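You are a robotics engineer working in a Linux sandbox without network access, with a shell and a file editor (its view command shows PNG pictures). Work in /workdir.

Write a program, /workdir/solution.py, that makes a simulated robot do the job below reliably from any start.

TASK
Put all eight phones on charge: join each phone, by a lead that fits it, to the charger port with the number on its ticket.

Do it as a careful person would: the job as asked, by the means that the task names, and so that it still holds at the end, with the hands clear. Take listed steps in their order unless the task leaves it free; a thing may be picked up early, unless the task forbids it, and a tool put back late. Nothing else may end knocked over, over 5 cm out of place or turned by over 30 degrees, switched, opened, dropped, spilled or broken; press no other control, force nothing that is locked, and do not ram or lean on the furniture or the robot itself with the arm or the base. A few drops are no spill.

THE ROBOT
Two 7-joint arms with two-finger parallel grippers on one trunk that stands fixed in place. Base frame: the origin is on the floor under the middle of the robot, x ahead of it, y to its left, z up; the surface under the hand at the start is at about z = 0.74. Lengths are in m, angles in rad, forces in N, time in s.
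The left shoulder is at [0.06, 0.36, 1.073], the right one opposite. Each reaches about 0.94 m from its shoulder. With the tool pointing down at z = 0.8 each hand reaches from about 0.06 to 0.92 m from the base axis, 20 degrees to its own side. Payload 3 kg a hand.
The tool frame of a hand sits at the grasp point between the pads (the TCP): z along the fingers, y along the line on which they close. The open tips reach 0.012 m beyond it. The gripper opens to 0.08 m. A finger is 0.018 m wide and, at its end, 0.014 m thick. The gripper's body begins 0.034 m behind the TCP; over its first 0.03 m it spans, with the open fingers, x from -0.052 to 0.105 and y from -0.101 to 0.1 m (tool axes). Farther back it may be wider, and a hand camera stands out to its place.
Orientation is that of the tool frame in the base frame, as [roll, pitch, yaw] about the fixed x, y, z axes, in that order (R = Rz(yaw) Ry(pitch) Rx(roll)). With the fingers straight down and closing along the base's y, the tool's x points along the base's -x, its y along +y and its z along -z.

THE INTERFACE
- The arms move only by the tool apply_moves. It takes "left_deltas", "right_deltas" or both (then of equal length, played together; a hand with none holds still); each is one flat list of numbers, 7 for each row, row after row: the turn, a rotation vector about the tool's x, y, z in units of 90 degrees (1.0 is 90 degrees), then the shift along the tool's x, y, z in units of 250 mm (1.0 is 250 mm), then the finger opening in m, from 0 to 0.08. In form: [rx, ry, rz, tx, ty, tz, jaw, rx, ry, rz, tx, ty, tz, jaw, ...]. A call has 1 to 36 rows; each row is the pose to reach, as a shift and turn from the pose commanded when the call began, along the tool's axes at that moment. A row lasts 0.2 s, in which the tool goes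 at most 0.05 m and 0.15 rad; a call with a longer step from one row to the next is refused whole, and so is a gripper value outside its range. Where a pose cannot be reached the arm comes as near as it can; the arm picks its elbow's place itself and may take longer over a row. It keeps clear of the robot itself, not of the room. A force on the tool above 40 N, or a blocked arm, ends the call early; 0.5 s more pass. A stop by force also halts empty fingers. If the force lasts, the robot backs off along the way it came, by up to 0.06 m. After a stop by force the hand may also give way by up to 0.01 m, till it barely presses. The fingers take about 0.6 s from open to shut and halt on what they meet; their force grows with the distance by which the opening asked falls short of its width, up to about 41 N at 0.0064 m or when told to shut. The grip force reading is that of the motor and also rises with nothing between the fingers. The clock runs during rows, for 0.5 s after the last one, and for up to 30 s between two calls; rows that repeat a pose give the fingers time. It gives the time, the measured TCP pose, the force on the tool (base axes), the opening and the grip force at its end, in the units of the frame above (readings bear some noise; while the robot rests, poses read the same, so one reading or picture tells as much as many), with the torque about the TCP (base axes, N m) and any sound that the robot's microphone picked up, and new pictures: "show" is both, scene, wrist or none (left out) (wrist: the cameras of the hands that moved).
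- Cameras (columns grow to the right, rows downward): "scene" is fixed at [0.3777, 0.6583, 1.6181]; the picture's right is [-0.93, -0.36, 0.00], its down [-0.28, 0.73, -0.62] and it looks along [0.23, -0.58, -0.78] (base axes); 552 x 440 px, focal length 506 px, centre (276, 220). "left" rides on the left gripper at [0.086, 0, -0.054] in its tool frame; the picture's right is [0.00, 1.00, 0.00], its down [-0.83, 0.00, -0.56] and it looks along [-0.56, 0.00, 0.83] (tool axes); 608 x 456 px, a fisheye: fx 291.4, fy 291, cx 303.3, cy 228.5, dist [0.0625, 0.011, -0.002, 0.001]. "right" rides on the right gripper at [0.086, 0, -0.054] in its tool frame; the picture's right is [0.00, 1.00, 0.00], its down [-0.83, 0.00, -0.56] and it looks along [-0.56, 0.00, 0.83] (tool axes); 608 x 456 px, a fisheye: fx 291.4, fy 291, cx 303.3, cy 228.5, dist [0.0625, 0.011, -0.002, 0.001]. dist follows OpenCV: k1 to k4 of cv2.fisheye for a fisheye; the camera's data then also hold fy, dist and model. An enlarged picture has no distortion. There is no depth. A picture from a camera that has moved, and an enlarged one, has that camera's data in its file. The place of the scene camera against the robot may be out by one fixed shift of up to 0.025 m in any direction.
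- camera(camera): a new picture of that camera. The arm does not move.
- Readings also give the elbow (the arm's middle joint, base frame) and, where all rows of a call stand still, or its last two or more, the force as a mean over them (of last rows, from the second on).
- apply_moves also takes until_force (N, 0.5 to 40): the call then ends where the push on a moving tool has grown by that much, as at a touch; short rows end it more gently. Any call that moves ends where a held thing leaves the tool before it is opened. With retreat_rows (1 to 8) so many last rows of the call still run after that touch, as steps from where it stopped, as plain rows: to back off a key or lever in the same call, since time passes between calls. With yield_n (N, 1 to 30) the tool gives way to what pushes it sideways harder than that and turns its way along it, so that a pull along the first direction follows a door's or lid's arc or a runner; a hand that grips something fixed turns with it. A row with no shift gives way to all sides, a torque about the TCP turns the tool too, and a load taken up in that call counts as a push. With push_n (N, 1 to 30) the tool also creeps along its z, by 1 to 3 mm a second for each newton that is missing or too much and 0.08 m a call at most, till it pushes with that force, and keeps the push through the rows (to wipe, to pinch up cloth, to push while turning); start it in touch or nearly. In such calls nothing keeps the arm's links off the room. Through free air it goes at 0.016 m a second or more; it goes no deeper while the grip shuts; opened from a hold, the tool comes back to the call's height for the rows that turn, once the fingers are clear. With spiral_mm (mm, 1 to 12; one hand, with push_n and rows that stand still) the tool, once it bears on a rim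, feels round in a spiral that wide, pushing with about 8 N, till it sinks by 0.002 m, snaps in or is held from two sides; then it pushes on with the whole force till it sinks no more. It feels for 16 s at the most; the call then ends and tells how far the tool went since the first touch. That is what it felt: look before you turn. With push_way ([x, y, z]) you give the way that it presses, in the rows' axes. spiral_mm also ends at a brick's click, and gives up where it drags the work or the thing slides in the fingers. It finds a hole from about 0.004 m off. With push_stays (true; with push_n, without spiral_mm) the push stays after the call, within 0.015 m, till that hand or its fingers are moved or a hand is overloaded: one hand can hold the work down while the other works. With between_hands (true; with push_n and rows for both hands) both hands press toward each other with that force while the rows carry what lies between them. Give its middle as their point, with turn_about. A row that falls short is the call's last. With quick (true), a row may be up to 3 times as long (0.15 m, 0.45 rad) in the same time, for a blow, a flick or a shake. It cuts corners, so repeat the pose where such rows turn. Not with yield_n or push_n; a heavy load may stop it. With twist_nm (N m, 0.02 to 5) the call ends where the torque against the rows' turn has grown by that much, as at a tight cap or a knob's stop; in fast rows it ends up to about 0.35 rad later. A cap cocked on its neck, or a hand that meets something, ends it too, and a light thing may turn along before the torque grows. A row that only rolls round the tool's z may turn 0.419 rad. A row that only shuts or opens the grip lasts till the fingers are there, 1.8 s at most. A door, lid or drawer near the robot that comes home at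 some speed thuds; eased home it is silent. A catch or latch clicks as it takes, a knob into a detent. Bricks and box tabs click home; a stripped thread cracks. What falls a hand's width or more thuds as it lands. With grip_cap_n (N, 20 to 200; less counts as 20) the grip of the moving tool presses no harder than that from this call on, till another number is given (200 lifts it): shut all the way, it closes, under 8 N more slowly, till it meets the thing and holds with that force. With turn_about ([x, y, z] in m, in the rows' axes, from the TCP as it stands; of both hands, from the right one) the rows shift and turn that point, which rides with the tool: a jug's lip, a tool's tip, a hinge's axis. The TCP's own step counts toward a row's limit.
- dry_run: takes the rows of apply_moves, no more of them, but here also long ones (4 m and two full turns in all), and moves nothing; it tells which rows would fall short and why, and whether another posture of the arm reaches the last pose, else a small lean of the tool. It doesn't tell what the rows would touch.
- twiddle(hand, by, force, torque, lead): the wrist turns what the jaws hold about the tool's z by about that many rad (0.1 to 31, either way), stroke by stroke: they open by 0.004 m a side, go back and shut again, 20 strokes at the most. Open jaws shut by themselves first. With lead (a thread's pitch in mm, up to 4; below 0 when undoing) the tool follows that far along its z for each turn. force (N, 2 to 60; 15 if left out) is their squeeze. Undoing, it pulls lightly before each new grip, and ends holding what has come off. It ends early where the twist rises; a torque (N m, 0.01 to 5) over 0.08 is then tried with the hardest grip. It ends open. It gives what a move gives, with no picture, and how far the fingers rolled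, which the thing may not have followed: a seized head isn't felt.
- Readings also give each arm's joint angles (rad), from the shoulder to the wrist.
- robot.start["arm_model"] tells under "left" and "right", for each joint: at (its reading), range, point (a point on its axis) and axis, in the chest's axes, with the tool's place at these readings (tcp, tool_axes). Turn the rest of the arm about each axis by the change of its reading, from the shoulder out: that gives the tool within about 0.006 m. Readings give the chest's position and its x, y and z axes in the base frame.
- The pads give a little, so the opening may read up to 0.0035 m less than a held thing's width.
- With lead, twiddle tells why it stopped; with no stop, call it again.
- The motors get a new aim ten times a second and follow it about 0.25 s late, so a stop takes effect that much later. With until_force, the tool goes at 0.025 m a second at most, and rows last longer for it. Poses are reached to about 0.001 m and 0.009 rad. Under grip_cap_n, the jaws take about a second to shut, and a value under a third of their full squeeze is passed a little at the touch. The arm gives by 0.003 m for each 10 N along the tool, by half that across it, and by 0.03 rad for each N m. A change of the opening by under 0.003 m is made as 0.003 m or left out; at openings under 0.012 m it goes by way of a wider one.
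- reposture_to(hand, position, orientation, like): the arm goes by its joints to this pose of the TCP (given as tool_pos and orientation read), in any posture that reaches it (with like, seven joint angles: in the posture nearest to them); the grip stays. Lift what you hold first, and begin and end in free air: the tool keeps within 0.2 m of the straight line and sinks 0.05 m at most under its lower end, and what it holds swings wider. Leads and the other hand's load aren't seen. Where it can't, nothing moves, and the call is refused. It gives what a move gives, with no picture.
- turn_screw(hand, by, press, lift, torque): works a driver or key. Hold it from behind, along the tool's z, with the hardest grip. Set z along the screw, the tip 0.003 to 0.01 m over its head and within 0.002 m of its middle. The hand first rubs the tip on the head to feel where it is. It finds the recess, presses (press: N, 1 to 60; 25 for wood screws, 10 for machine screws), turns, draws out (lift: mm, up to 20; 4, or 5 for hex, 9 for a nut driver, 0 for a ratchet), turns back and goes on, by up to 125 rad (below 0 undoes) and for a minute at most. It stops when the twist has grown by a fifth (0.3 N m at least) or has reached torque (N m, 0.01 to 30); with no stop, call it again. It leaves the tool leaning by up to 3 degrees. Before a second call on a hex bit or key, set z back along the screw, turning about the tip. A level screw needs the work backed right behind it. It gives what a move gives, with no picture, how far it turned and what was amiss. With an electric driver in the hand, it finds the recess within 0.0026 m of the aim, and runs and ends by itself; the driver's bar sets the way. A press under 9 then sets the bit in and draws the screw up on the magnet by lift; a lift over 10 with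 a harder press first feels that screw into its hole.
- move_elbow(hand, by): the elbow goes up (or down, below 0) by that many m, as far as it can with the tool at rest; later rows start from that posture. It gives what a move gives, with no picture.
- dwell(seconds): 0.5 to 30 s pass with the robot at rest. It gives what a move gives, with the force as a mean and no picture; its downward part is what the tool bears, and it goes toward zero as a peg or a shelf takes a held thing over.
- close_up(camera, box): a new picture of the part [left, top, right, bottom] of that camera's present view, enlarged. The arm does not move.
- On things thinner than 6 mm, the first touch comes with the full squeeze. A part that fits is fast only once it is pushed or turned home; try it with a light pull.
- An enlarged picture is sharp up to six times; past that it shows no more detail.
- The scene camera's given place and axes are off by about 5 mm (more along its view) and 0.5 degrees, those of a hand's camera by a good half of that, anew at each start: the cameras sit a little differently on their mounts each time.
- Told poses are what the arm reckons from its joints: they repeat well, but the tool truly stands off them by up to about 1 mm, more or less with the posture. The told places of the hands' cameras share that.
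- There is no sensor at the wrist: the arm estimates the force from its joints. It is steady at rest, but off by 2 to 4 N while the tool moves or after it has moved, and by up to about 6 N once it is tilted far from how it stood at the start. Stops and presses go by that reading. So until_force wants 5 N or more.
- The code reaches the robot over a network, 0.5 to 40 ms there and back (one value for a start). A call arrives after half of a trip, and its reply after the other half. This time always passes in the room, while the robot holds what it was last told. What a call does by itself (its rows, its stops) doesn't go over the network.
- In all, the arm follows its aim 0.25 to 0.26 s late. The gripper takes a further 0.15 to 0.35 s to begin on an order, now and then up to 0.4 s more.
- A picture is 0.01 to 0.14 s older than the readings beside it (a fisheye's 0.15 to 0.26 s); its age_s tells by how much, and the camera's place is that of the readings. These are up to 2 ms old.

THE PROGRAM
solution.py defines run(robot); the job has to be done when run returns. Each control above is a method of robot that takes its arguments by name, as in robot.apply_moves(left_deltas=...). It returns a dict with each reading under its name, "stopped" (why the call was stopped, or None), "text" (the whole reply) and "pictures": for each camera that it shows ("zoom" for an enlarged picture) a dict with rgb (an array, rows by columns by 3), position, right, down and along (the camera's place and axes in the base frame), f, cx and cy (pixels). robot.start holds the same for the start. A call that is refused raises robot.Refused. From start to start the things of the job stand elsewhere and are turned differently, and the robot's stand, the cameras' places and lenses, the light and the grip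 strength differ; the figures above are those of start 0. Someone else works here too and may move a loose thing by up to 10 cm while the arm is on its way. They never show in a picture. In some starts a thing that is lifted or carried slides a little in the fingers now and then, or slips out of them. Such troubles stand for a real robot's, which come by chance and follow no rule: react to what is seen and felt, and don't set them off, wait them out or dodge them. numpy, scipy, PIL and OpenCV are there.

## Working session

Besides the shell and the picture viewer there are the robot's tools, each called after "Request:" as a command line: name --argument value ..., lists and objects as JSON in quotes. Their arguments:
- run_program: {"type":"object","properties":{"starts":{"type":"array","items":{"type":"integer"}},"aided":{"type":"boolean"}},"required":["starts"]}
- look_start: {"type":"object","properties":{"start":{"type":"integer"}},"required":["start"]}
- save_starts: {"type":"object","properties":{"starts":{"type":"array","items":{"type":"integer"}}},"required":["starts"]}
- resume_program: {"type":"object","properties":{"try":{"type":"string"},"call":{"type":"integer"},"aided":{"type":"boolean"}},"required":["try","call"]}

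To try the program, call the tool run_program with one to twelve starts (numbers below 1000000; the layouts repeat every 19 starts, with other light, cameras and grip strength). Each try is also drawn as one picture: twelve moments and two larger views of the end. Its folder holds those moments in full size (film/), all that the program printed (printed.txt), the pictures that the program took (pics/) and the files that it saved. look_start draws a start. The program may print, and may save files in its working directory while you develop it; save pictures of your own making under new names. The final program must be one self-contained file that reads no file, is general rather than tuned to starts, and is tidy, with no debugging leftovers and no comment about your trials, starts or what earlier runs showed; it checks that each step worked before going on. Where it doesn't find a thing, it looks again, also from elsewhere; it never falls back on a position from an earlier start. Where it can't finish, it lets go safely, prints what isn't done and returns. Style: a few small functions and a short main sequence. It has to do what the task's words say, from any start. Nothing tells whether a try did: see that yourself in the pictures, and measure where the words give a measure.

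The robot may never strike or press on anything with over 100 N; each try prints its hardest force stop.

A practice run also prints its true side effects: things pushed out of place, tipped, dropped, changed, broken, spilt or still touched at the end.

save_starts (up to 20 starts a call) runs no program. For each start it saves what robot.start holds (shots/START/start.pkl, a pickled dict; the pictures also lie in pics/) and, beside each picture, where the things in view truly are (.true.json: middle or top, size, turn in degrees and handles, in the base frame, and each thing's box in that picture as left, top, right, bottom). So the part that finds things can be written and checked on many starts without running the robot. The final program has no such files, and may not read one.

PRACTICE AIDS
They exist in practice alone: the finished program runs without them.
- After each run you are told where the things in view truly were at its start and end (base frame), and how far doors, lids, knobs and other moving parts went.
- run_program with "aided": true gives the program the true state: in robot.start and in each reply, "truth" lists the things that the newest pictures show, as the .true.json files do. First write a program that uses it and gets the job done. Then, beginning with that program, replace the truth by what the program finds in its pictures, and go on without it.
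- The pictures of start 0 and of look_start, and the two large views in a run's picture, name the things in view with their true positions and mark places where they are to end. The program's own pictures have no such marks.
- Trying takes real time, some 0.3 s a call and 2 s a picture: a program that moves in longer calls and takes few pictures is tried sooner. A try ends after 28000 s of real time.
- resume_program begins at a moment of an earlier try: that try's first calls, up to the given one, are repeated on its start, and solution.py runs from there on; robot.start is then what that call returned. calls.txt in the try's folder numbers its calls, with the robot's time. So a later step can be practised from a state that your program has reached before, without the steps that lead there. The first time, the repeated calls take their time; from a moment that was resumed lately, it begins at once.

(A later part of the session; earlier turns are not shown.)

View /workdir/view/t.png

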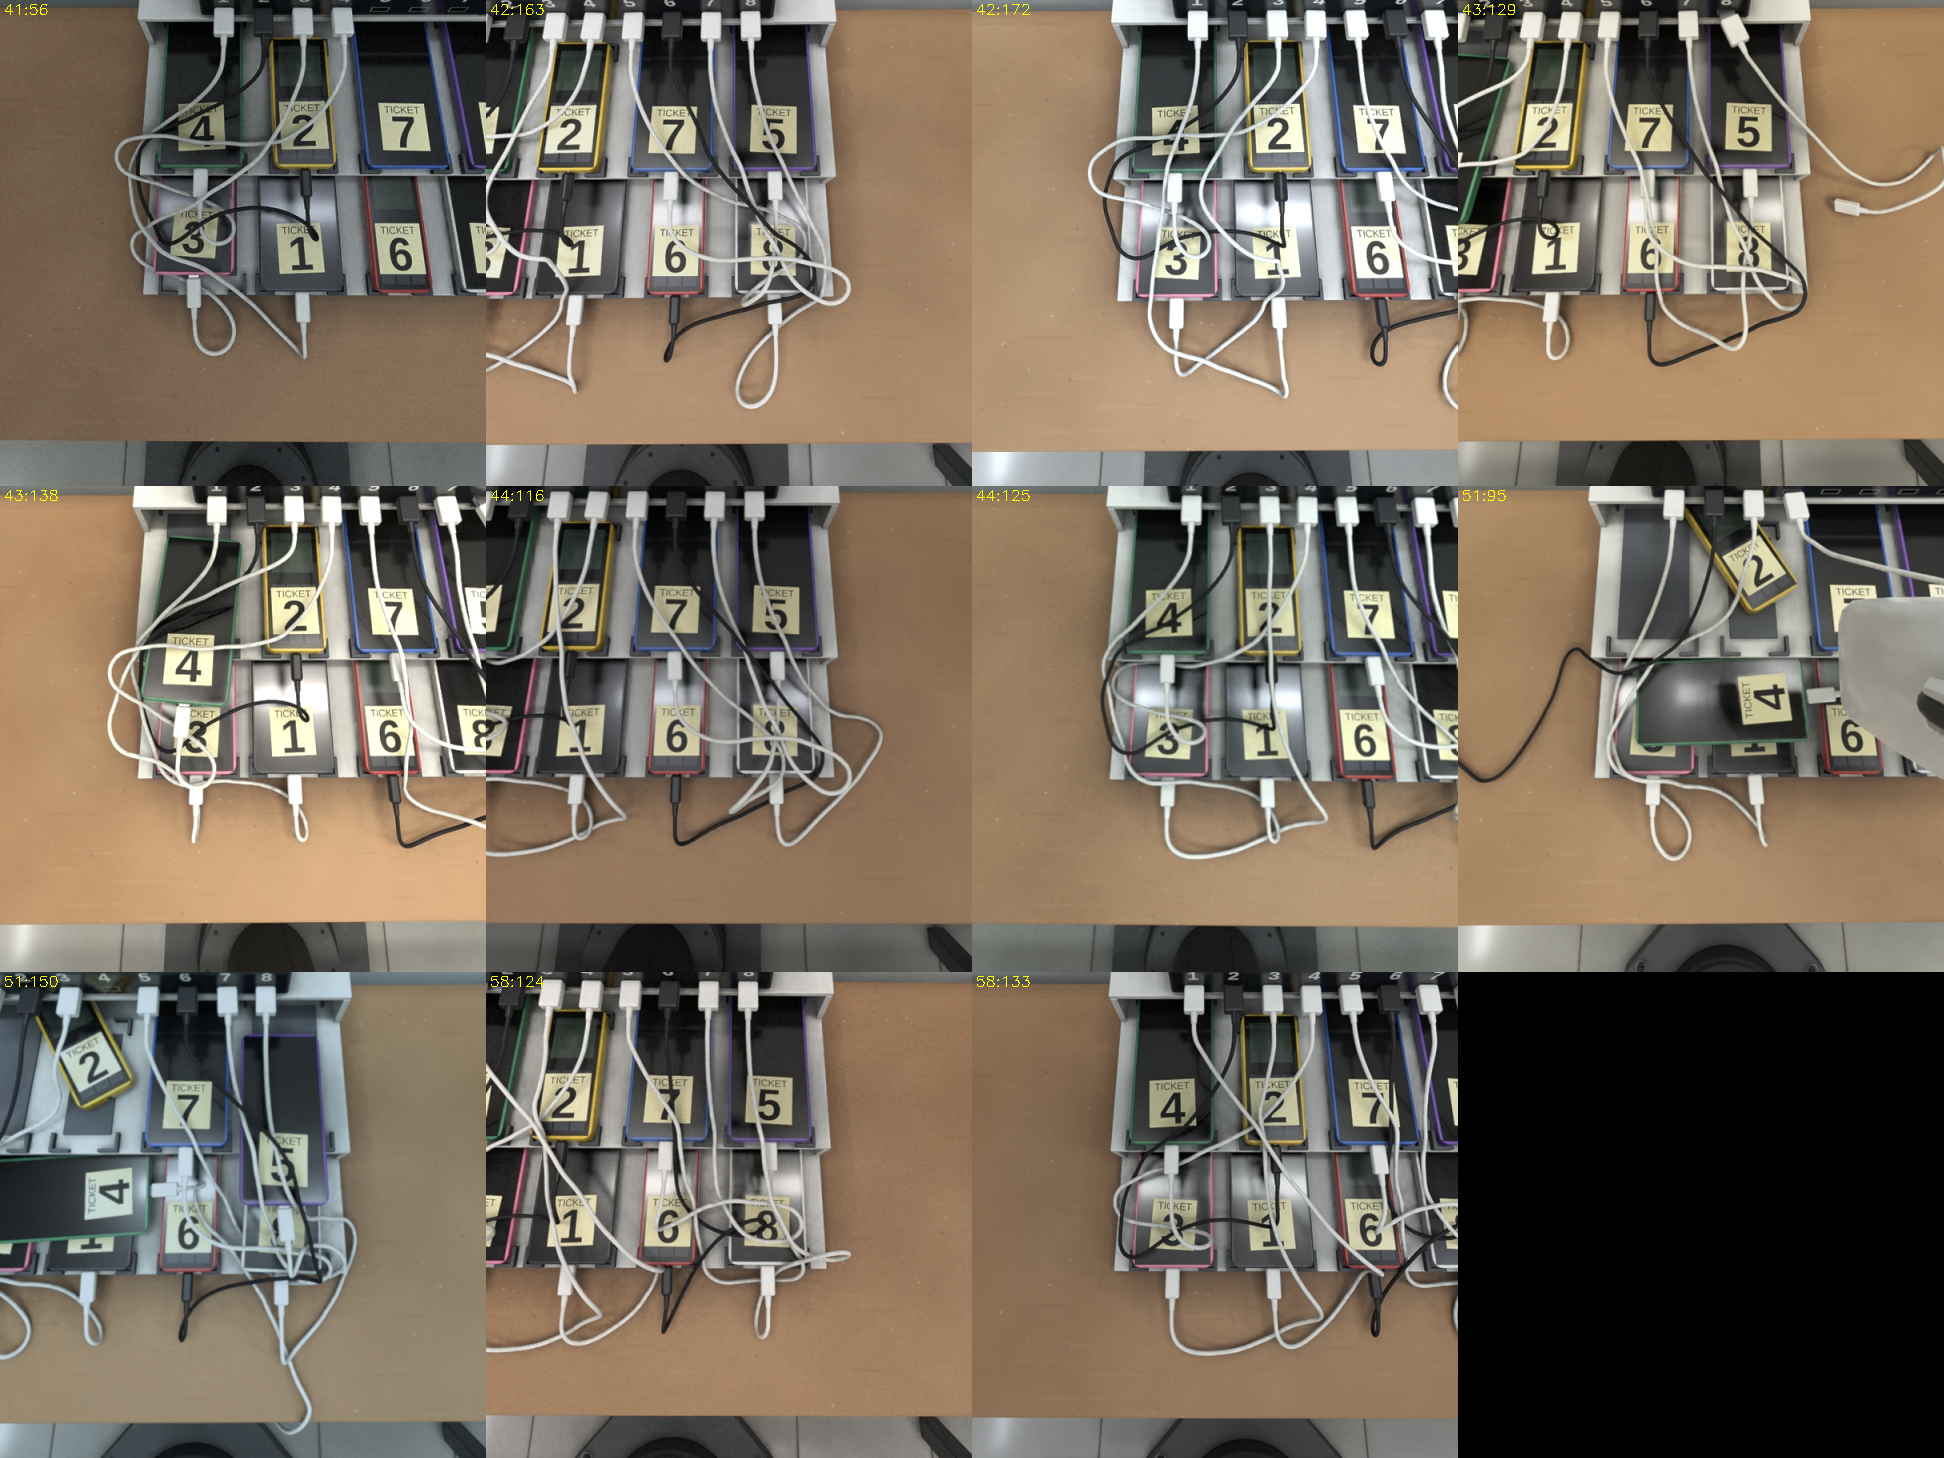

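```bash
cd /workdir && cp -r src src_v7 && cat src/f_hands.py src/g_job.py
```

```text
# ---------------------------------------------------------------- picking up and laying down

GAP = 0.0025    # between an open finger and the plug
HANGING = 0.5   # the height of the hand at which a lead hangs clear of the table

# How a plug is held: its middle in the tool frame, the hand's lean at which it lies level, its roll,
# and whether it was set square in the fingers rather than picked off the table.
Hold = namedtuple('Hold', 'kind middle lean roll square')


def look_down(arm):
    """A map of this arm's side of the table."""
    arm.jaw = 0.08
    arm.rise(0.18)
    arm.jaw, post = 0.03, (np.array([0.11, arm.side * 0.335, 0.39]), tool_axes(0, -0.35))
    arm.move(*post, rest=2)
    arm.unwind()
    arm.go(*post)
    xs, ys = (-0.21, 0.045, 0.3), np.sort(arm.side * np.array([-0.03, 0.27, 0.57]))
    views = [arm.look(plane([0, 0, 0], [1, 0, 0], [0, 1, 0], xs[i:i + 2], ys[j:j + 2]), 0.004) for i in (0, 1) for j in (0, 1)]
    arm.views = views  # dev
    return Map(views, [xs[0], ys[0]], [xs[2], ys[2]])


def hover(arm, place, axes):
    """Bring the hand over a place on the table."""
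    if arm.pos[2] > 0.17:
        arm.go(spot(place, 0.16), axes)
    arm.go(spot(place, 0.06), axes, rest=2)


def touch_down(arm, pos, axes):
    """Lower the hand to a place on the table, slowly and by feel at the end."""
    arm.go(pos + 0.016 * UP, axes, step=0.02)
    arm.move(pos, axes, until_force=7, rest=1)


def let_go(arm, by=0.012):
    """Open the fingers by so much and draw the hand straight up."""
    arm.grip(min(arm.width + by, 0.08))
    arm.move(arm.pos + 0.045 * UP, step=0.02)


def inspect(arm, plug, yaw):
    """Look at a plug from close by, aslant and then from behind; gives how exactly it lies."""
    place, views = flat(plug.pos), []
    asides = place + 1j * np.exp(1j * yaw) * arm.side * np.array([0.08, -0.08, 0.05, -0.05, 0.025, -0.025, 0])
    for where in (asides[np.argmax(hand_fits(arm, asides, yaw, 0.06))], place):
        hover(arm, where, tool_axes(yaw))
        views.append(arm.look(plug.pos, 0.04))
    seen = measure(views, plug)
    note('pair', *views, plug, seen); print('close', seen.kind.name, seen.kind.shade, 'at', seen.pos, 'd', (1e3 * (seen.pos - plug.pos)).round(1), 'hd %.2f yaw %.2f roll %.2f pitch %.2f low %.1f score %.2f' % (seen.heading, yaw, seen.roll, seen.pitch, seen.low * 1e3, seen.score), seen.fits)  # dev
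    if seen.score < (0.45 if plug.kind.shade == WHITE else 0.2) or abs(flat(seen.pos) - place) > 0.012:
        raise Failed('the plug is no longer where it was seen')
    return seen


def take_plug(arm, plug, yaw, lean):
    """Grip a plug, if possible so that it lies level when the hand leans by this much, and raise it."""
    about = np.pi * (abs(wrap(yaw - plug.heading)) > np.pi / 2)
    pitch = 0 if about else np.clip(lean + plug.pitch, -0.35 * ramp(plug.pos[0], 0.2, 0.12), lean + 0.05)
    skew, width = abs(wrap(yaw + about - plug.heading)), plug.kind.width * np.cos(plug.roll) + plug.kind.height * abs(np.sin(plug.roll))
    opening = arm.jaw = width / np.cos(skew) + 0.018 * np.tan(skew) + 2 * GAP
    axes, middle = tool_axes(yaw, pitch), plug.pos + GRIP_AT * plug.axes[:, 0]
    roll = plug.roll * (plug.kind.name != 'round')
    depth = min(plug.kind.height / 2 + 0.0015 * abs(np.sin(roll)), middle[2] - 0.0006 - 0.009 * abs(np.sin(pitch)))
    pos = middle + (depth - FINGER_TIP) * axes[:, 2]
    touch_down(arm, pos, axes)
    print('down', (1e3 * (arm.pos - pos)).round(1), arm.reply['stopped'] is not None, 'depth %.1f' % (1e3 * depth))  # dev
    if arm.pos[2] > pos[2] + depth + 0.0008:
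        raise Failed('a finger came down on something')
    arm.grip(0)
    print('width %.1f of %.1f' % (1e3 * arm.width, 1e3 * width))  # dev
    if arm.width > width + 0.0003:      # a cable has got in between: grip above it
        arm.grip(opening)
        arm.move(pos + depth * UP, axes, rest=1)
        arm.grip(0)
        print('again %.1f' % (1e3 * arm.width))  # dev
    if abs(roll) > 0.6 and arm.holds(plug.kind.height):     # the squeeze has set it on edge
        roll = np.sign(roll) * np.pi / 2
    elif abs(roll) < 0.6 and arm.holds(plug.kind.width - 0.0012):   # or flat
        roll = 0.0
    elif not (width - 0.003 < arm.width < width + 0.0003 or holds_square(arm, plug.kind)):
        raise Failed('the fingers did not close on the plug alone')
    hold = Hold(plug.kind, (plug.pos - arm.pos) @ tool_axes(plug.heading, pitch) * [1, 0, 1], pitch - plug.pitch, roll, False)
    arm.go(arm.pos + 0.02 * UP - 0.003 * plug.axes[:, 0], step=0.01)
    return hold


def take_cable(arm, table, grip):
    """Pinch a cable that lies on the table."""
    table.tried.append(grip.place)
    arm.jaw = grip.opening
    hover(arm, grip.place, tool_axes(grip.yaw))
    touch_down(arm, spot(grip.place, FINGER_TIP + 0.0002), tool_axes(grip.yaw))
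    arm.grip(0)
    print('cable', round(arm.pos[2], 4), arm.width)  # dev
    if not 0.0006 < arm.width < 0.0026:
        raise Failed('the fingers did not close on the cable alone')


def drag(arm, table, pull):
    """Pull a lead along the table by its cable."""
    note('drag', pull.grip.place, pull.grip.yaw, pull.goal, pull.yaw); print('drag', np.round([pull.cost, pull.grip.place, pull.grip.yaw, pull.goal, pull.yaw], 3))  # dev
    take_cable(arm, table, pull.grip)
    arm.go(spot(pull.grip.place, 0.025), step=0.012)
    arm.go(spot(pull.goal, 0.025), tool_axes(pull.yaw), step=0.02)
    arm.move(spot(pull.goal, 0.016), until_force=7, rest=1)
    let_go(arm)


def lift_off(arm):
    """Raise the held plug from the table, on this side of the rack."""
    arm.go(arm.pos + [-0.012, -arm.side * 0.005, 0.035], step=0.02)
    y = abs(arm.pos[1])
    arm.go(np.array([min(arm.pos[0], 0.12), arm.side * min(y, max(y - 0.05, 0.32)), 0.14]), step=0.03)


def hang_out(arm, place, yaw, burden):
    """Lift the held lead till it hangs over a place; if others lay on it, shake them off over the middle of the table."""
    arm.go(np.array([min(arm.pos[0], 0.15), np.clip(arm.pos[1], -0.38, 0.38), 0.2]), step=0.02)
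    if burden > 0.3:
        arm.go(spot(0.12 + 0.33j * arm.side, HANGING), tool_axes(yaw), step=0.02)
        note('hang', arm.look([spot(place), spot(place, 0.25)], 0.15), place); print('shake')  # dev
        arm.play([(np.zeros(3), row % 2 * 0.05 * UP) for row in range(1, 9)], quick=True)
    arm.go(spot(place, HANGING), tool_axes(yaw), step=0.02, rest=3)
    print('hang', np.round(place, 3)); note('hang', arm.look([spot(place), spot(place, 0.25)], 0.15), place)  # dev


def put_down(arm, place, yaw, lean=0.0):
    """Lay what the hand holds on the table."""
    print('put', np.round(place, 3), round(yaw, 2), round(lean, 2))  # dev
    axes = tool_axes(yaw, np.clip(lean, 0, 0.14))
    arm.rise(0.06)
    arm.go(spot(place, np.clip(arm.pos[2], 0.06, 0.14)), axes, step=0.025)
    touch_down(arm, spot(place, 0.0145), axes)
    let_go(arm)


def leave_rack(arm):
    """Lift what the hand holds clear of the rack and the charger."""
    arm.go(np.array([min(arm.pos[0], 0.17), arm.pos[1], max(arm.pos[2], 0.13)]), step=0.02)


def give_up(arm):
    """After a step that failed: lay down whatever the hand carries, and raise the hand."""
    if arm.jaw == 0 and arm.width > 0.0006 and arm.pos[2] > 0.025:
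        with suppress(Failed):
            leave_rack(arm)
            return put_down(arm, 0.08 + 0.36j * arm.side, 0.5 * arm.side)
    let_go(arm, 0.012 if abs(arm.pos[1]) > 0.19 else 0.004)


# ---------------------------------------------------------------- plugging in

# The tries at a port: how far the plug's nose is raised, how far it is trusted that the plug shows low or high
# in the fingers, and which way the port is swept first.
TRIES = [(0.0, (0, 0.5), 0), (-0.04, (1, 1), 1), (0.06, (0, 0), -1)]


class Shifted(Failed):
    """The plug has slid or tilted in the fingers."""


def lean_for(arm, port):
    """How far the hand has to lean forward to reach a port."""
    return 0.14 * (abs(flat(port) - arm.shoulder) > FAR)


def fit_for(hold, least):
    """Whether a plug held like this can be pushed into a port at which the hand has to lean by least."""
    return abs(hold.roll) < 0.08 and least - (0.06 if hold.kind.name == 'A' else 0.25) < hold.lean < 0.35


def holds_square(arm, kind):
    """Whether the fingers are shut on the sides of such a plug; a round one may be turned any way."""
    return arm.holds(kind.width) or (kind.name == 'round' and arm.holds(kind.width + 0.0026))


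def facing(arm, hold, gap=0.0):
    """The pose in which the other hand, pointing at the held plug's tip, has its fingers round the body's front."""
    axes = arm.axes @ tool_axes(0, hold.lean).T @ turn(roll=hold.roll)
    return (arm.pos + arm.axes @ hold.middle + (FINGER_TIP + 0.004 + gap) * axes[:, 0],
            axes @ [[0, 0, -1], [-arm.side, 0, 0], [0, arm.side, 0]])


def regrip(arm, helper, hold, lean):
    """Have the other hand take the held plug and turn it square to the fingers, which then grip it anew."""
    kind = hold.kind
    hold = hold._replace(roll=hold.roll + np.pi * arm.side * (kind.name == 'C' and arm.side * hold.roll < -0.9))
    square = Hold(kind, np.array([GRIP_AT, 0, FINGER_TIP - kind.height / 2 - 0.0005]), lean, 0.0, True)
    if arm.pos[2] < 0.3:
        arm.go(np.array([0.04, arm.side * min(abs(arm.pos[1]), 0.25), 0.2]), tool_axes())
    arm.go(np.array([0.04, arm.side * 0.08, 0.26]), tool_axes(-arm.side * np.pi / 2, 0.7 + hold.lean), rest=2)
    try:
        helper.jaw = kind.height + 0.024
        helper.go(*facing(arm, hold, 0.1))
        helper.go(*facing(arm, hold, 0.025), step=0.02, rest=1)
        helper.move(*facing(arm, hold), until_force=7, rest=1)
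        print('helper', (1e3 * (helper.pos - facing(arm, hold)[0])).round(1), helper.reply['stopped'] is not None, 'roll %.2f' % hold.roll)  # dev
        helper.grip(0)
        print('helper width %.1f' % (1e3 * helper.width)); note('g', arm.look(arm.pos + arm.axes @ [-0.006, 0, 0.008], 0.026))  # dev
        if not kind.height - 0.0022 < helper.width < kind.height + 0.003:
            raise Failed('the other hand did not get hold of the plug')
        arm.grip(kind.width + 0.009)
        helper.move(*facing(arm, square), rest=2)
        print('turned', (1e3 * (helper.pos - facing(arm, square)[0])).round(1), 'width %.1f' % (1e3 * helper.width))  # dev
        arm.grip(0)
    finally:
        helper.grip(kind.height + 0.009)
        helper.move(helper.pos - 0.08 * helper.axes[:, 2], step=0.02)
        park(helper)
    print('regripped %.1f' % (1e3 * arm.width)); note('g', arm.look(arm.pos + arm.axes @ [-0.006, 0, 0.008], 0.026))  # dev
    arm.go(np.array([0.06, arm.side * 0.2, 0.2]), tool_axes(0, lean))
    if not holds_square(arm, kind):
        raise Failed('the plug did not sit square in the fingers')
    return square


def approach(arm, at_mouth, axes):
    """Bring the held plug before a port; gives whether nothing was in the way."""
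    if np.linalg.norm(arm.pos - at_mouth) > 0.02:
        arm.go(spot(flat(at_mouth) - 0.021, max(at_mouth[2] + 0.025, 0.12)), axes, step=0.025)
        arm.go(at_mouth + [-0.013, 0, 0.02], axes, step=0.03)
    arm.move(at_mouth - [0.009, 0, 0], axes, until_force=10, rest=2)
    if arm.width < 0.004:
        raise Failed('the plug slipped out of the fingers')
    return np.linalg.norm(arm.pos - at_mouth + [0.009, 0, 0]) < 0.003


def sight(arm, hold, port):
    """Look along the held plug at a port.

    Gives by how much more than reckoned the port lies to the plug's left and the plug is raised, and whether the port shows."""
    middle = arm.pos + arm.axes @ hold.middle
    plug, view = Plug(hold.kind, *middle[:2], 0, z=middle[2]), arm.look(arm.pos + arm.axes @ [-0.006, 0, 0.008], 0.026)
    seen, score = find_port(view, port, hold.kind.name)
    shows = score > PLAIN / 2
    aside = (seen - port)[1] * shows - aside_in_grip(view, plug)
    lift = lift_in_grip(view, plug) - 0.3 * max(arm.width - hold.kind.width, 0)
    note('port', view, hold.kind, arm.pos, arm.axes, hold.middle, None); print('port', 'lift %.1f' % (1e3 * lift), 'aside %.1f' % (1e3 * aside), 'score %.2f' % score, arm.width)  # dev
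    return aside, lift, shows


def sweep(arm, at_mouth, axes, way):
    """Wipe the held plug's tip across a phone's port, to push aside a cable that may hang there."""
    arm.go(at_mouth + [-0.008, 0.013 * way, 0.0025], axes, step=0.01)
    arm.move(arm.pos + [0.014, 0, 0], axes, until_force=6, step=0.001)
    print('touch', (1e3 * (arm.pos - at_mouth)).round(1))  # dev
    arm.move(arm.pos - [0.001, 0, 0], axes)
    arm.move(arm.pos - [0, 0.026 * way, 0], axes, until_force=10)
    print('swept', (1e3 * (arm.pos - at_mouth)).round(1)); note('g', arm.look(arm.pos + arm.axes @ [-0.006, 0, 0.008], 0.026))  # dev


def push_home(arm, kind, at_mouth, axes):
    """Push the held plug into the port before it, gently till it has found its way; gives whether it snapped in."""
    arm.go(at_mouth - [0.003, 0, 0], axes, step=0.003)
    arm.heard('snap')
    goal = at_mouth + [kind.tip + 0.009, 0, 0]
    for force in (9, 24, 33):
        arm.move(goal, axes, until_force=force, step=0.001)
        print('push', force, arm.reply['stopped'] is not None, (1e3 * (arm.pos - at_mouth)).round(1), arm.sounds)  # dev
        if arm.heard('snap'):
            return True
        if force > 9 and not 0.002 < arm.pos[0] - at_mouth[0] < kind.tip + 0.004:
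            break
        goal[1:] = arm.pos[1:] - [0, 0.0005 * (kind.name == 'round')]
    note('stuck', arm.look(arm.pos + arm.axes @ [-0.006, 0, 0.008], 0.026))  # dev
    return False


def reseat(arm, port):
    """Take a narrow phone that has slid back over its cradle's brackets by its sides and draw it forward again."""
    axes, arm.jaw = tool_axes(0, 0.4), 0.06
    pos = port + [0.036, 0, 0.001] - FINGER_TIP * axes[:, 2]
    try:
        arm.go(spot(flat(pos) - 0.05, 0.22), axes)
        arm.go(pos + [-0.005, 0, 0.022], axes, step=0.025)
        arm.move(pos, axes, until_force=10, rest=1)
        arm.grip(0)
        print('reseat', (1e3 * (arm.pos - pos)).round(1), arm.width)  # dev
        if arm.width > 0.04:
            arm.move(arm.pos - [0.022, 0, 0], until_force=8, step=0.002)
        print('drawn', (1e3 * (arm.pos - pos)).round(1))  # dev
        let_go(arm)
        note('g', arm.look(port + [0.03, 0, 0], 0.06))  # dev
    finally:
        park(arm)


def try_port(arm, helper, hold, port, tilt, trust, way):
    """One try at a port, with the plug's nose raised by tilt and after a sweep this way; gives whether it snapped in."""
    axes = tool_axes(0, hold.lean + tilt - 0.03 * (hold.kind.name == 'round'))
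    at_mouth = port - axes @ hold.middle - axes @ tool_axes(0, hold.lean)[0] * (BODY + hold.kind.tip)
    if not approach(arm, at_mouth, axes):
        print('not there', (1e3 * (arm.pos - at_mouth)).round(1))  # dev
        leave_rack(arm)
        return False
    aside, lift, _ = sight(arm, hold, port)
    if abs(lift) > 0.003 and (way or not hold.square):
        raise Shifted
    # A round plug is kept a little low, as it can else lift its light phone over the cradle's brackets.
    at_mouth += [0, aside, np.clip(-lift * trust[int(lift > 0)], -0.0025, 0.0025) - 0.0008 * (hold.kind.name == 'round')]
    if way and hold.kind.name != 'A':
        sweep(arm, at_mouth, axes, way * arm.side)
    if push_home(arm, hold.kind, at_mouth, axes):
        return True
    too_far = hold.kind.name == 'round' and arm.pos[0] - at_mouth[0] > hold.kind.tip + 0.004
    arm.move(at_mouth - [0.012, 0, 0], axes, step=0.003, rest=1)
    if too_far and not sight(arm, hold, port)[2]:
        leave_rack(arm)
        arm.go(np.array([0.05, arm.side * 0.33, 0.2]), tool_axes(), step=0.025)
        reseat(helper, port)
    return False


def plug_in(arm, helper, hold, phone, end):
    """Plug the held plug into its port and let it go; if it won't go in, try other ways and then a new grip."""
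    port = phone.ports[end]
    for grips in range(3):
        if grips or not fit_for(hold, lean_for(arm, port)):
            hold = regrip(arm, helper, hold, lean_for(arm, port))
        with suppress(Shifted):
            if any(try_port(arm, helper, hold, port, *way) for way in TRIES):
                let_go(arm, 0.004)
                phone.seated[end] = True
                note('done', arm.look(port - [0.02, 0, 0], 0.04)); print('== in', phone.number, end, round(arm.reply['time']))  # dev
                return
        leave_rack(arm)
    raise Failed(f'the {hold.kind.name} plug for ticket {phone.number} did not snap in')


def unplug(arm, phone, end):
    """Grip the plug that sits in a port and draw it out; gives how it is held."""
    kind, port = phone.kinds[end], phone.ports[end]
    hold = Hold(kind, np.array([GRIP_AT, 0, FINGER_TIP - kind.height / 2]), lean_for(arm, port), 0.0, True)
    axes = tool_axes(0, hold.lean)
    pos = port - axes @ hold.middle - [BODY, 0, 0]
    arm.go(spot(flat(pos) - 0.012, 0.2), axes)
    for room, aside in ((0.01, 0), (0.003, 0), (0.003, 0.001), (0.003, -0.001)):     # neighbours may leave little room
        arm.jaw = kind.width + room
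        arm.go(pos + [0, aside, 0.016], axes, step=0.03, rest=2)
        arm.move(pos + [0, aside, 0], axes, until_force=10, rest=1)
        print('unplug', (1e3 * (arm.pos - pos)).round(1))  # dev
        if arm.pos[2] < pos[2] + 0.002:
            break
    hold = hold._replace(middle=hold.middle + (pos - arm.pos) @ axes * [1, 0, 1])
    arm.grip(0)
    print('unplug', arm.width); note('g', arm.look(arm.pos + arm.axes @ [-0.006, 0, 0.008], 0.04))  # dev
    if not holds_square(arm, kind) or not arm.move(arm.pos - [0.02, 0, 0], step=0.002, rest=1):
        let_go(arm, 0.004)
        raise Failed('the plug did not come out of its port')
    phone.seated[end] = False
    leave_rack(arm)
    return hold

# ---------------------------------------------------------------- the job

STEPS = 30      # the most looks and moves spent on one side at a time


class Phone:
    """A phone, and for the two ends of its lead: their kinds of plug, their ports and whether they sit in them."""

    def __init__(self, number, socket, port):
        self.number, self.kinds = int(number), KINDS[:2] if socket == 'C' else KINDS[2:]
        self.ports, self.seated = (CHARGER_PORTS[number - 1], port), [False, False]


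def unfinished(phones):
    return [phone for phone in phones if not all(phone.seated)]


def find_phone(arm, slot, number, thickness):
    """Look at a phone's end, from further views if need be, for the kind and place of the port halfway up it."""
    for offset in ([-0.05, 0, 0.06], [-0.07, 0.02, 0.06], [-0.04, -0.02, 0.09]):
        arm.go(slot + offset, tool_axes(), rest=2)
        view = arm.look(slot + 0.006 * UP, 0.03)
        finds = {name: find_port(view, slot + height * UP, name) for name, height in PORT_HEIGHTS.items()}
        name = max(finds, key=lambda name: finds[name][1] - 80 * abs(2 * PORT_HEIGHTS[name] - thickness))
        note('phone', view, slot); print('phone', number, name, finds[name][0], [round(float(f[1]), 2) for f in finds.values()], round(thickness, 4))  # dev
        if finds[name][1] > PLAIN:
            return Phone(number, name, finds[name][0])
    return Phone(number, name, slot + PORT_HEIGHTS[name] * UP)


def find_phones(arm, tickets):
    """The phones on this arm's side: the upper row first, as finished leads come to lie over it."""
    slots = [4, 5, 0, 1] if arm.side > 0 else [7, 6, 3, 2]
    arm.go(SLOTS[slots[0]] + [-0.05, 0, 0.15], tool_axes())
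    phones = [find_phone(arm, SLOTS[slot], *tickets[slot]) for slot in slots]
    park(arm)
    return phones


def check_ports(arm, helper, phones):
    """Look at the ports that ought to hold a plug: strike off those that stand empty, and plug in anew what sits askew."""
    askew, arm.jaw = [], 0.08
    arm.rise(0.18)
    arm.go(np.array([-0.02, arm.side * 0.08, 0.2]), tool_axes(0, 0.2), rest=2)
    for phone, end in product(phones, (0, 1)):
        kind, port = phone.kinds[end], phone.ports[end]
        if phone.seated[end]:
            view = arm.look(port - [BODY, 0, 0], 0.032)
            seen, score = find_port(view, port, kind.name)  # dev
            note('check', view, port, kind.name, True); print('check', phone.number, end, round(score, 2), seen - port)  # dev
            if find_port(view, port, kind.name)[1] > PLAIN:
                print('STRUCK OFF', phone.number, end)  # dev
                phone.seated[end] = False
            elif sits_askew(view, kind, port):
                print('ASKEW', phone.number, end)  # dev
                askew.append((phone, end))
    for phone, end in askew:
        hold = unplug(arm, phone, end)
        plug_in(arm, helper, regrip(arm, helper, hold, hold.lean), phone, end)


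def survey(arm, phones, former, tried):
    """Look at the table and make out the leads on it."""
    scene, anchors = look_down(arm), []
    for phone, end in product(phones, (0, 1)):
        if phone.seated[end] and not all(phone.seated):
            anchors.append(Plug(phone.kinds[end], *scene.low + scene.cells(phone.ports[end] - [BODY, 0, 0]) * scene.step, 0))
            anchors[-1].phone, anchors[-1].score = phone, 20
    table = Table(arm, scene, anchors, [phone.kinds[0].shade for phone in unfinished(phones)], former, tried)
    note('over', arm.side, arm.views, table.plugs, table.leads, anchors, former)  # dev
    print('leads', round(arm.reply['time']), [(''.join('-' if not p else p.kind.name[0] + '!' * int(abs(p.roll) > 1) + '*' * bool(p.phone) for p in l.plugs), round(next(c for o in scene.offers for c, _, m in o if m.path is l.path) + 8 * sum(p.score for p in l.plugs if p))) for l in table.leads], len(table.plugs))  # dev
    return table


def too_early(phone, waiting):
    """How much better it is to leave this phone for later: most of all if its lead would run across an open upper port."""
    return 0.5 * waiting.index(phone) + 2.5 * any(other is not phone and other.ports[1][0] > 0.05
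                                                  and abs(other.ports[1][1] - phone.ports[0][1]) < 0.012 for other in waiting)


def choose(table, phones):
    """The lead to work on and the phone it is for: a begun lead first, then one that lies on top and is easy to grip."""
    waiting, choices = [phone for phone in phones if not any(phone.seated)], []
    for lead in table.leads:
        begun = [plug.phone for plug in lead.plugs if plug and plug.phone]
        if begun:
            return lead, begun[0]
        cost = 3 * lead.burden + sum(1.5 * table.tries(flat(plug.pos)) if plug else 5 for plug in lead.plugs) + table.awkward(lead)
        choices += [(cost + too_early(phone, waiting), lead, phone) for phone in waiting if phone.kinds[0].shade == lead.shade]
        print('choices', round(float(lead.burden), 1), round(float(table.awkward(lead)), 1), round(float(cost), 1))  # dev
    if not choices:
        raise Failed('no lead for the remaining phones is in sight')
    return min(choices, key=lambda choice: choice[0])[1:]


def connect_charger(arm, helper, table, lead, phone, hold):
    """Lift the lead that is held by its charger end clear of the others, let it down on top of them and plug that end in."""
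    hang_out(arm, table.free_place(lead, 1.5 * arm.side, phone.ports[0]) + 0.02 + 0.02j * arm.side, -arm.side, lead.burden)
    plug_in(arm, helper, hold, phone, 0)


def connect(arm, helper, table, lead, phone, yaw):
    """Pick up the end of a lead that is to go in next and plug it in; if it can only be gripped askew, lay it straight."""
    end = int(phone.seated[0])
    plug = inspect(arm, lead.plugs[end], yaw)
    yaw = grip_yaw(arm, flat(plug.pos), plug.heading)
    if yaw is None:
        raise Failed('the hand has no room at the plug')
    skew, hold = abs(wrap(yaw - plug.heading)), take_plug(arm, plug, yaw, lean_for(arm, phone.ports[end]))
    if skew > 0.5:
        yaw = wrap(arm.side * end + np.pi * (skew > np.pi / 2))
        put_down(arm, table.free_place(lead, yaw, phone.ports[0] if end else None), yaw, hold.lean * (skew < np.pi / 2))
    elif end:
        lift_off(arm)
        plug_in(arm, helper, hold, phone, end)
    else:
        connect_charger(arm, helper, table, lead, phone, hold)


def take_anywhere(arm, table, lead):
    """Get hold of a loose lead by its cable or else by its phone end; gives how long it will hang from the hand."""
    grips, plug = table.cable_grips(lead, int(lead.plugs[0] is None)), lead.plugs[1]
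    grip = min(grips, key=lambda grip: grip.cost, default=None)
    yaw = grip_yaw(arm, flat(plug.pos), plug.heading) if plug and not table.crowded(plug) else None
    if yaw is not None and (not grip or grip.cost > 6 + 8 * table.tries(flat(plug.pos))):
        table.tried.append(flat(plug.pos))
        take_plug(arm, inspect(arm, plug, yaw), yaw, 0)
        return LEAD_LENGTH
    if not grip:
        raise Failed('a lead offers no place to grip it')
    take_cable(arm, table, grip)
    return max(grip.length, LEAD_LENGTH - grip.length)


def start_over(arm, helper, table, lead, phone):
    """Lift a lead, out of its port or off the table, till it hangs free, and lay it out anew."""
    print('fetch back', phone.seated)  # dev
    if phone.seated[0]:
        return connect_charger(arm, helper, table, lead, phone, unplug(arm, phone, 0))
    length, lane = LEAD_LENGTH, 1j * table.free_place(lead, 0).imag
    if phone.seated[1]:
        unplug(arm, phone, 1)
    else:
        length = take_anywhere(arm, table, lead)
    hang_out(arm, 0.2 + lane, 0, lead.burden)
    arm.go(spot(0.2 + lane, length + 0.03), step=0.02)
    put_down(arm, -0.02 + lane, 0)


def take_back(arm, table, lead, phone):
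    """Unplug a begun lead that another one has caught on, and lay it down: the other comes free when lifted by its own end."""
    print('take back')  # dev
    place = table.free_place(lead, 0.5 * arm.side)
    unplug(arm, phone, 0)
    arm.rise(0.2)
    put_down(arm, place, 0.5 * arm.side)
    table.tried += [place + 0.006] * 4


def advance(arm, helper, table, lead, phone):
    """Plug in a lead's next end, or else lay it out so that this can be done; each try at one place takes another way."""
    end = int(phone.seated[0])
    if end and lead.burden > 0.4:
        return take_back(arm, table, lead, phone)
    plug = None if phone.seated[1] else lead.plugs[end]
    place = flat((plug or lead.plugs[1 - end]).pos)
    tries = table.tries(place)
    table.tried.append(place)
    yaw = grip_yaw(arm, place, plug.heading) if plug and on_table(plug.pos, 0.006) else None
    pull = table.plan_pull(lead, end) if plug and (yaw is None or tries or table.crowded(plug)) else None
    ways = (['grip'] * (yaw is not None) + ['pull'] * bool(pull))[::-1 if pull and table.crowded(plug) else 1]
    ways = (ways + ways)[:3 - end] + ['start over']
    way = ways[tries % len(ways)]
    print('way', way[:5], ways, tries, plug and plug.pos, plug and round(plug.heading, 2))  # dev
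    if way == 'grip':
        connect(arm, helper, table, lead, phone, yaw)
    elif way == 'pull':
        drag(arm, table, pull)
    else:
        start_over(arm, helper, table, lead, phone)


def charge_side(arm, helper, phones):
    """Connect these phones, looking at the table anew before each step and at the ports when a plug pops or all are in."""
    leads, tried = [], []
    for _ in range(STEPS):
        try:
            if arm.heard('pop') or not unfinished(phones):
                check_ports(arm, helper, phones)
                if not unfinished(phones):
                    break
            if _ > DEV_STEPS: break  # dev
            table = survey(arm, phones, leads, tried)
            leads, seated = table.leads, np.sum([phone.seated for phone in phones])
            advance(arm, helper, table, *choose(table, phones))
            if np.sum([phone.seated for phone in phones]) > seated:
                tried.clear()
        except Failed as failure:
            print(f'{failure}; looking again')
            give_up(arm)
    rackview(arm)  # dev
    park(arm)


def run(robot):
    sounds = []
    left, right = Arm(robot, 'left', sounds), Arm(robot, 'right', sounds)
    locate_rack([left, right])
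    tickets = calibrate([left, right])
    save_state([left, right], [number for number, _ in tickets])  # dev
    sides = [(left, right, find_phones(left, tickets)), (right, left, find_phones(right, tickets))]
    for side in sides + sides[:1]:
        if side is sides[0] and DEV_ONCE and any(p.seated[0] for p in sides[1][2]) and unfinished(side[2]): break  # dev
        charge_side(*side)
    undone = [phone.number for *_, phones in sides for phone in unfinished(phones)]
    print(f'Not on charge: tickets {undone}' if undone else 'All eight phones are on charge.')
```

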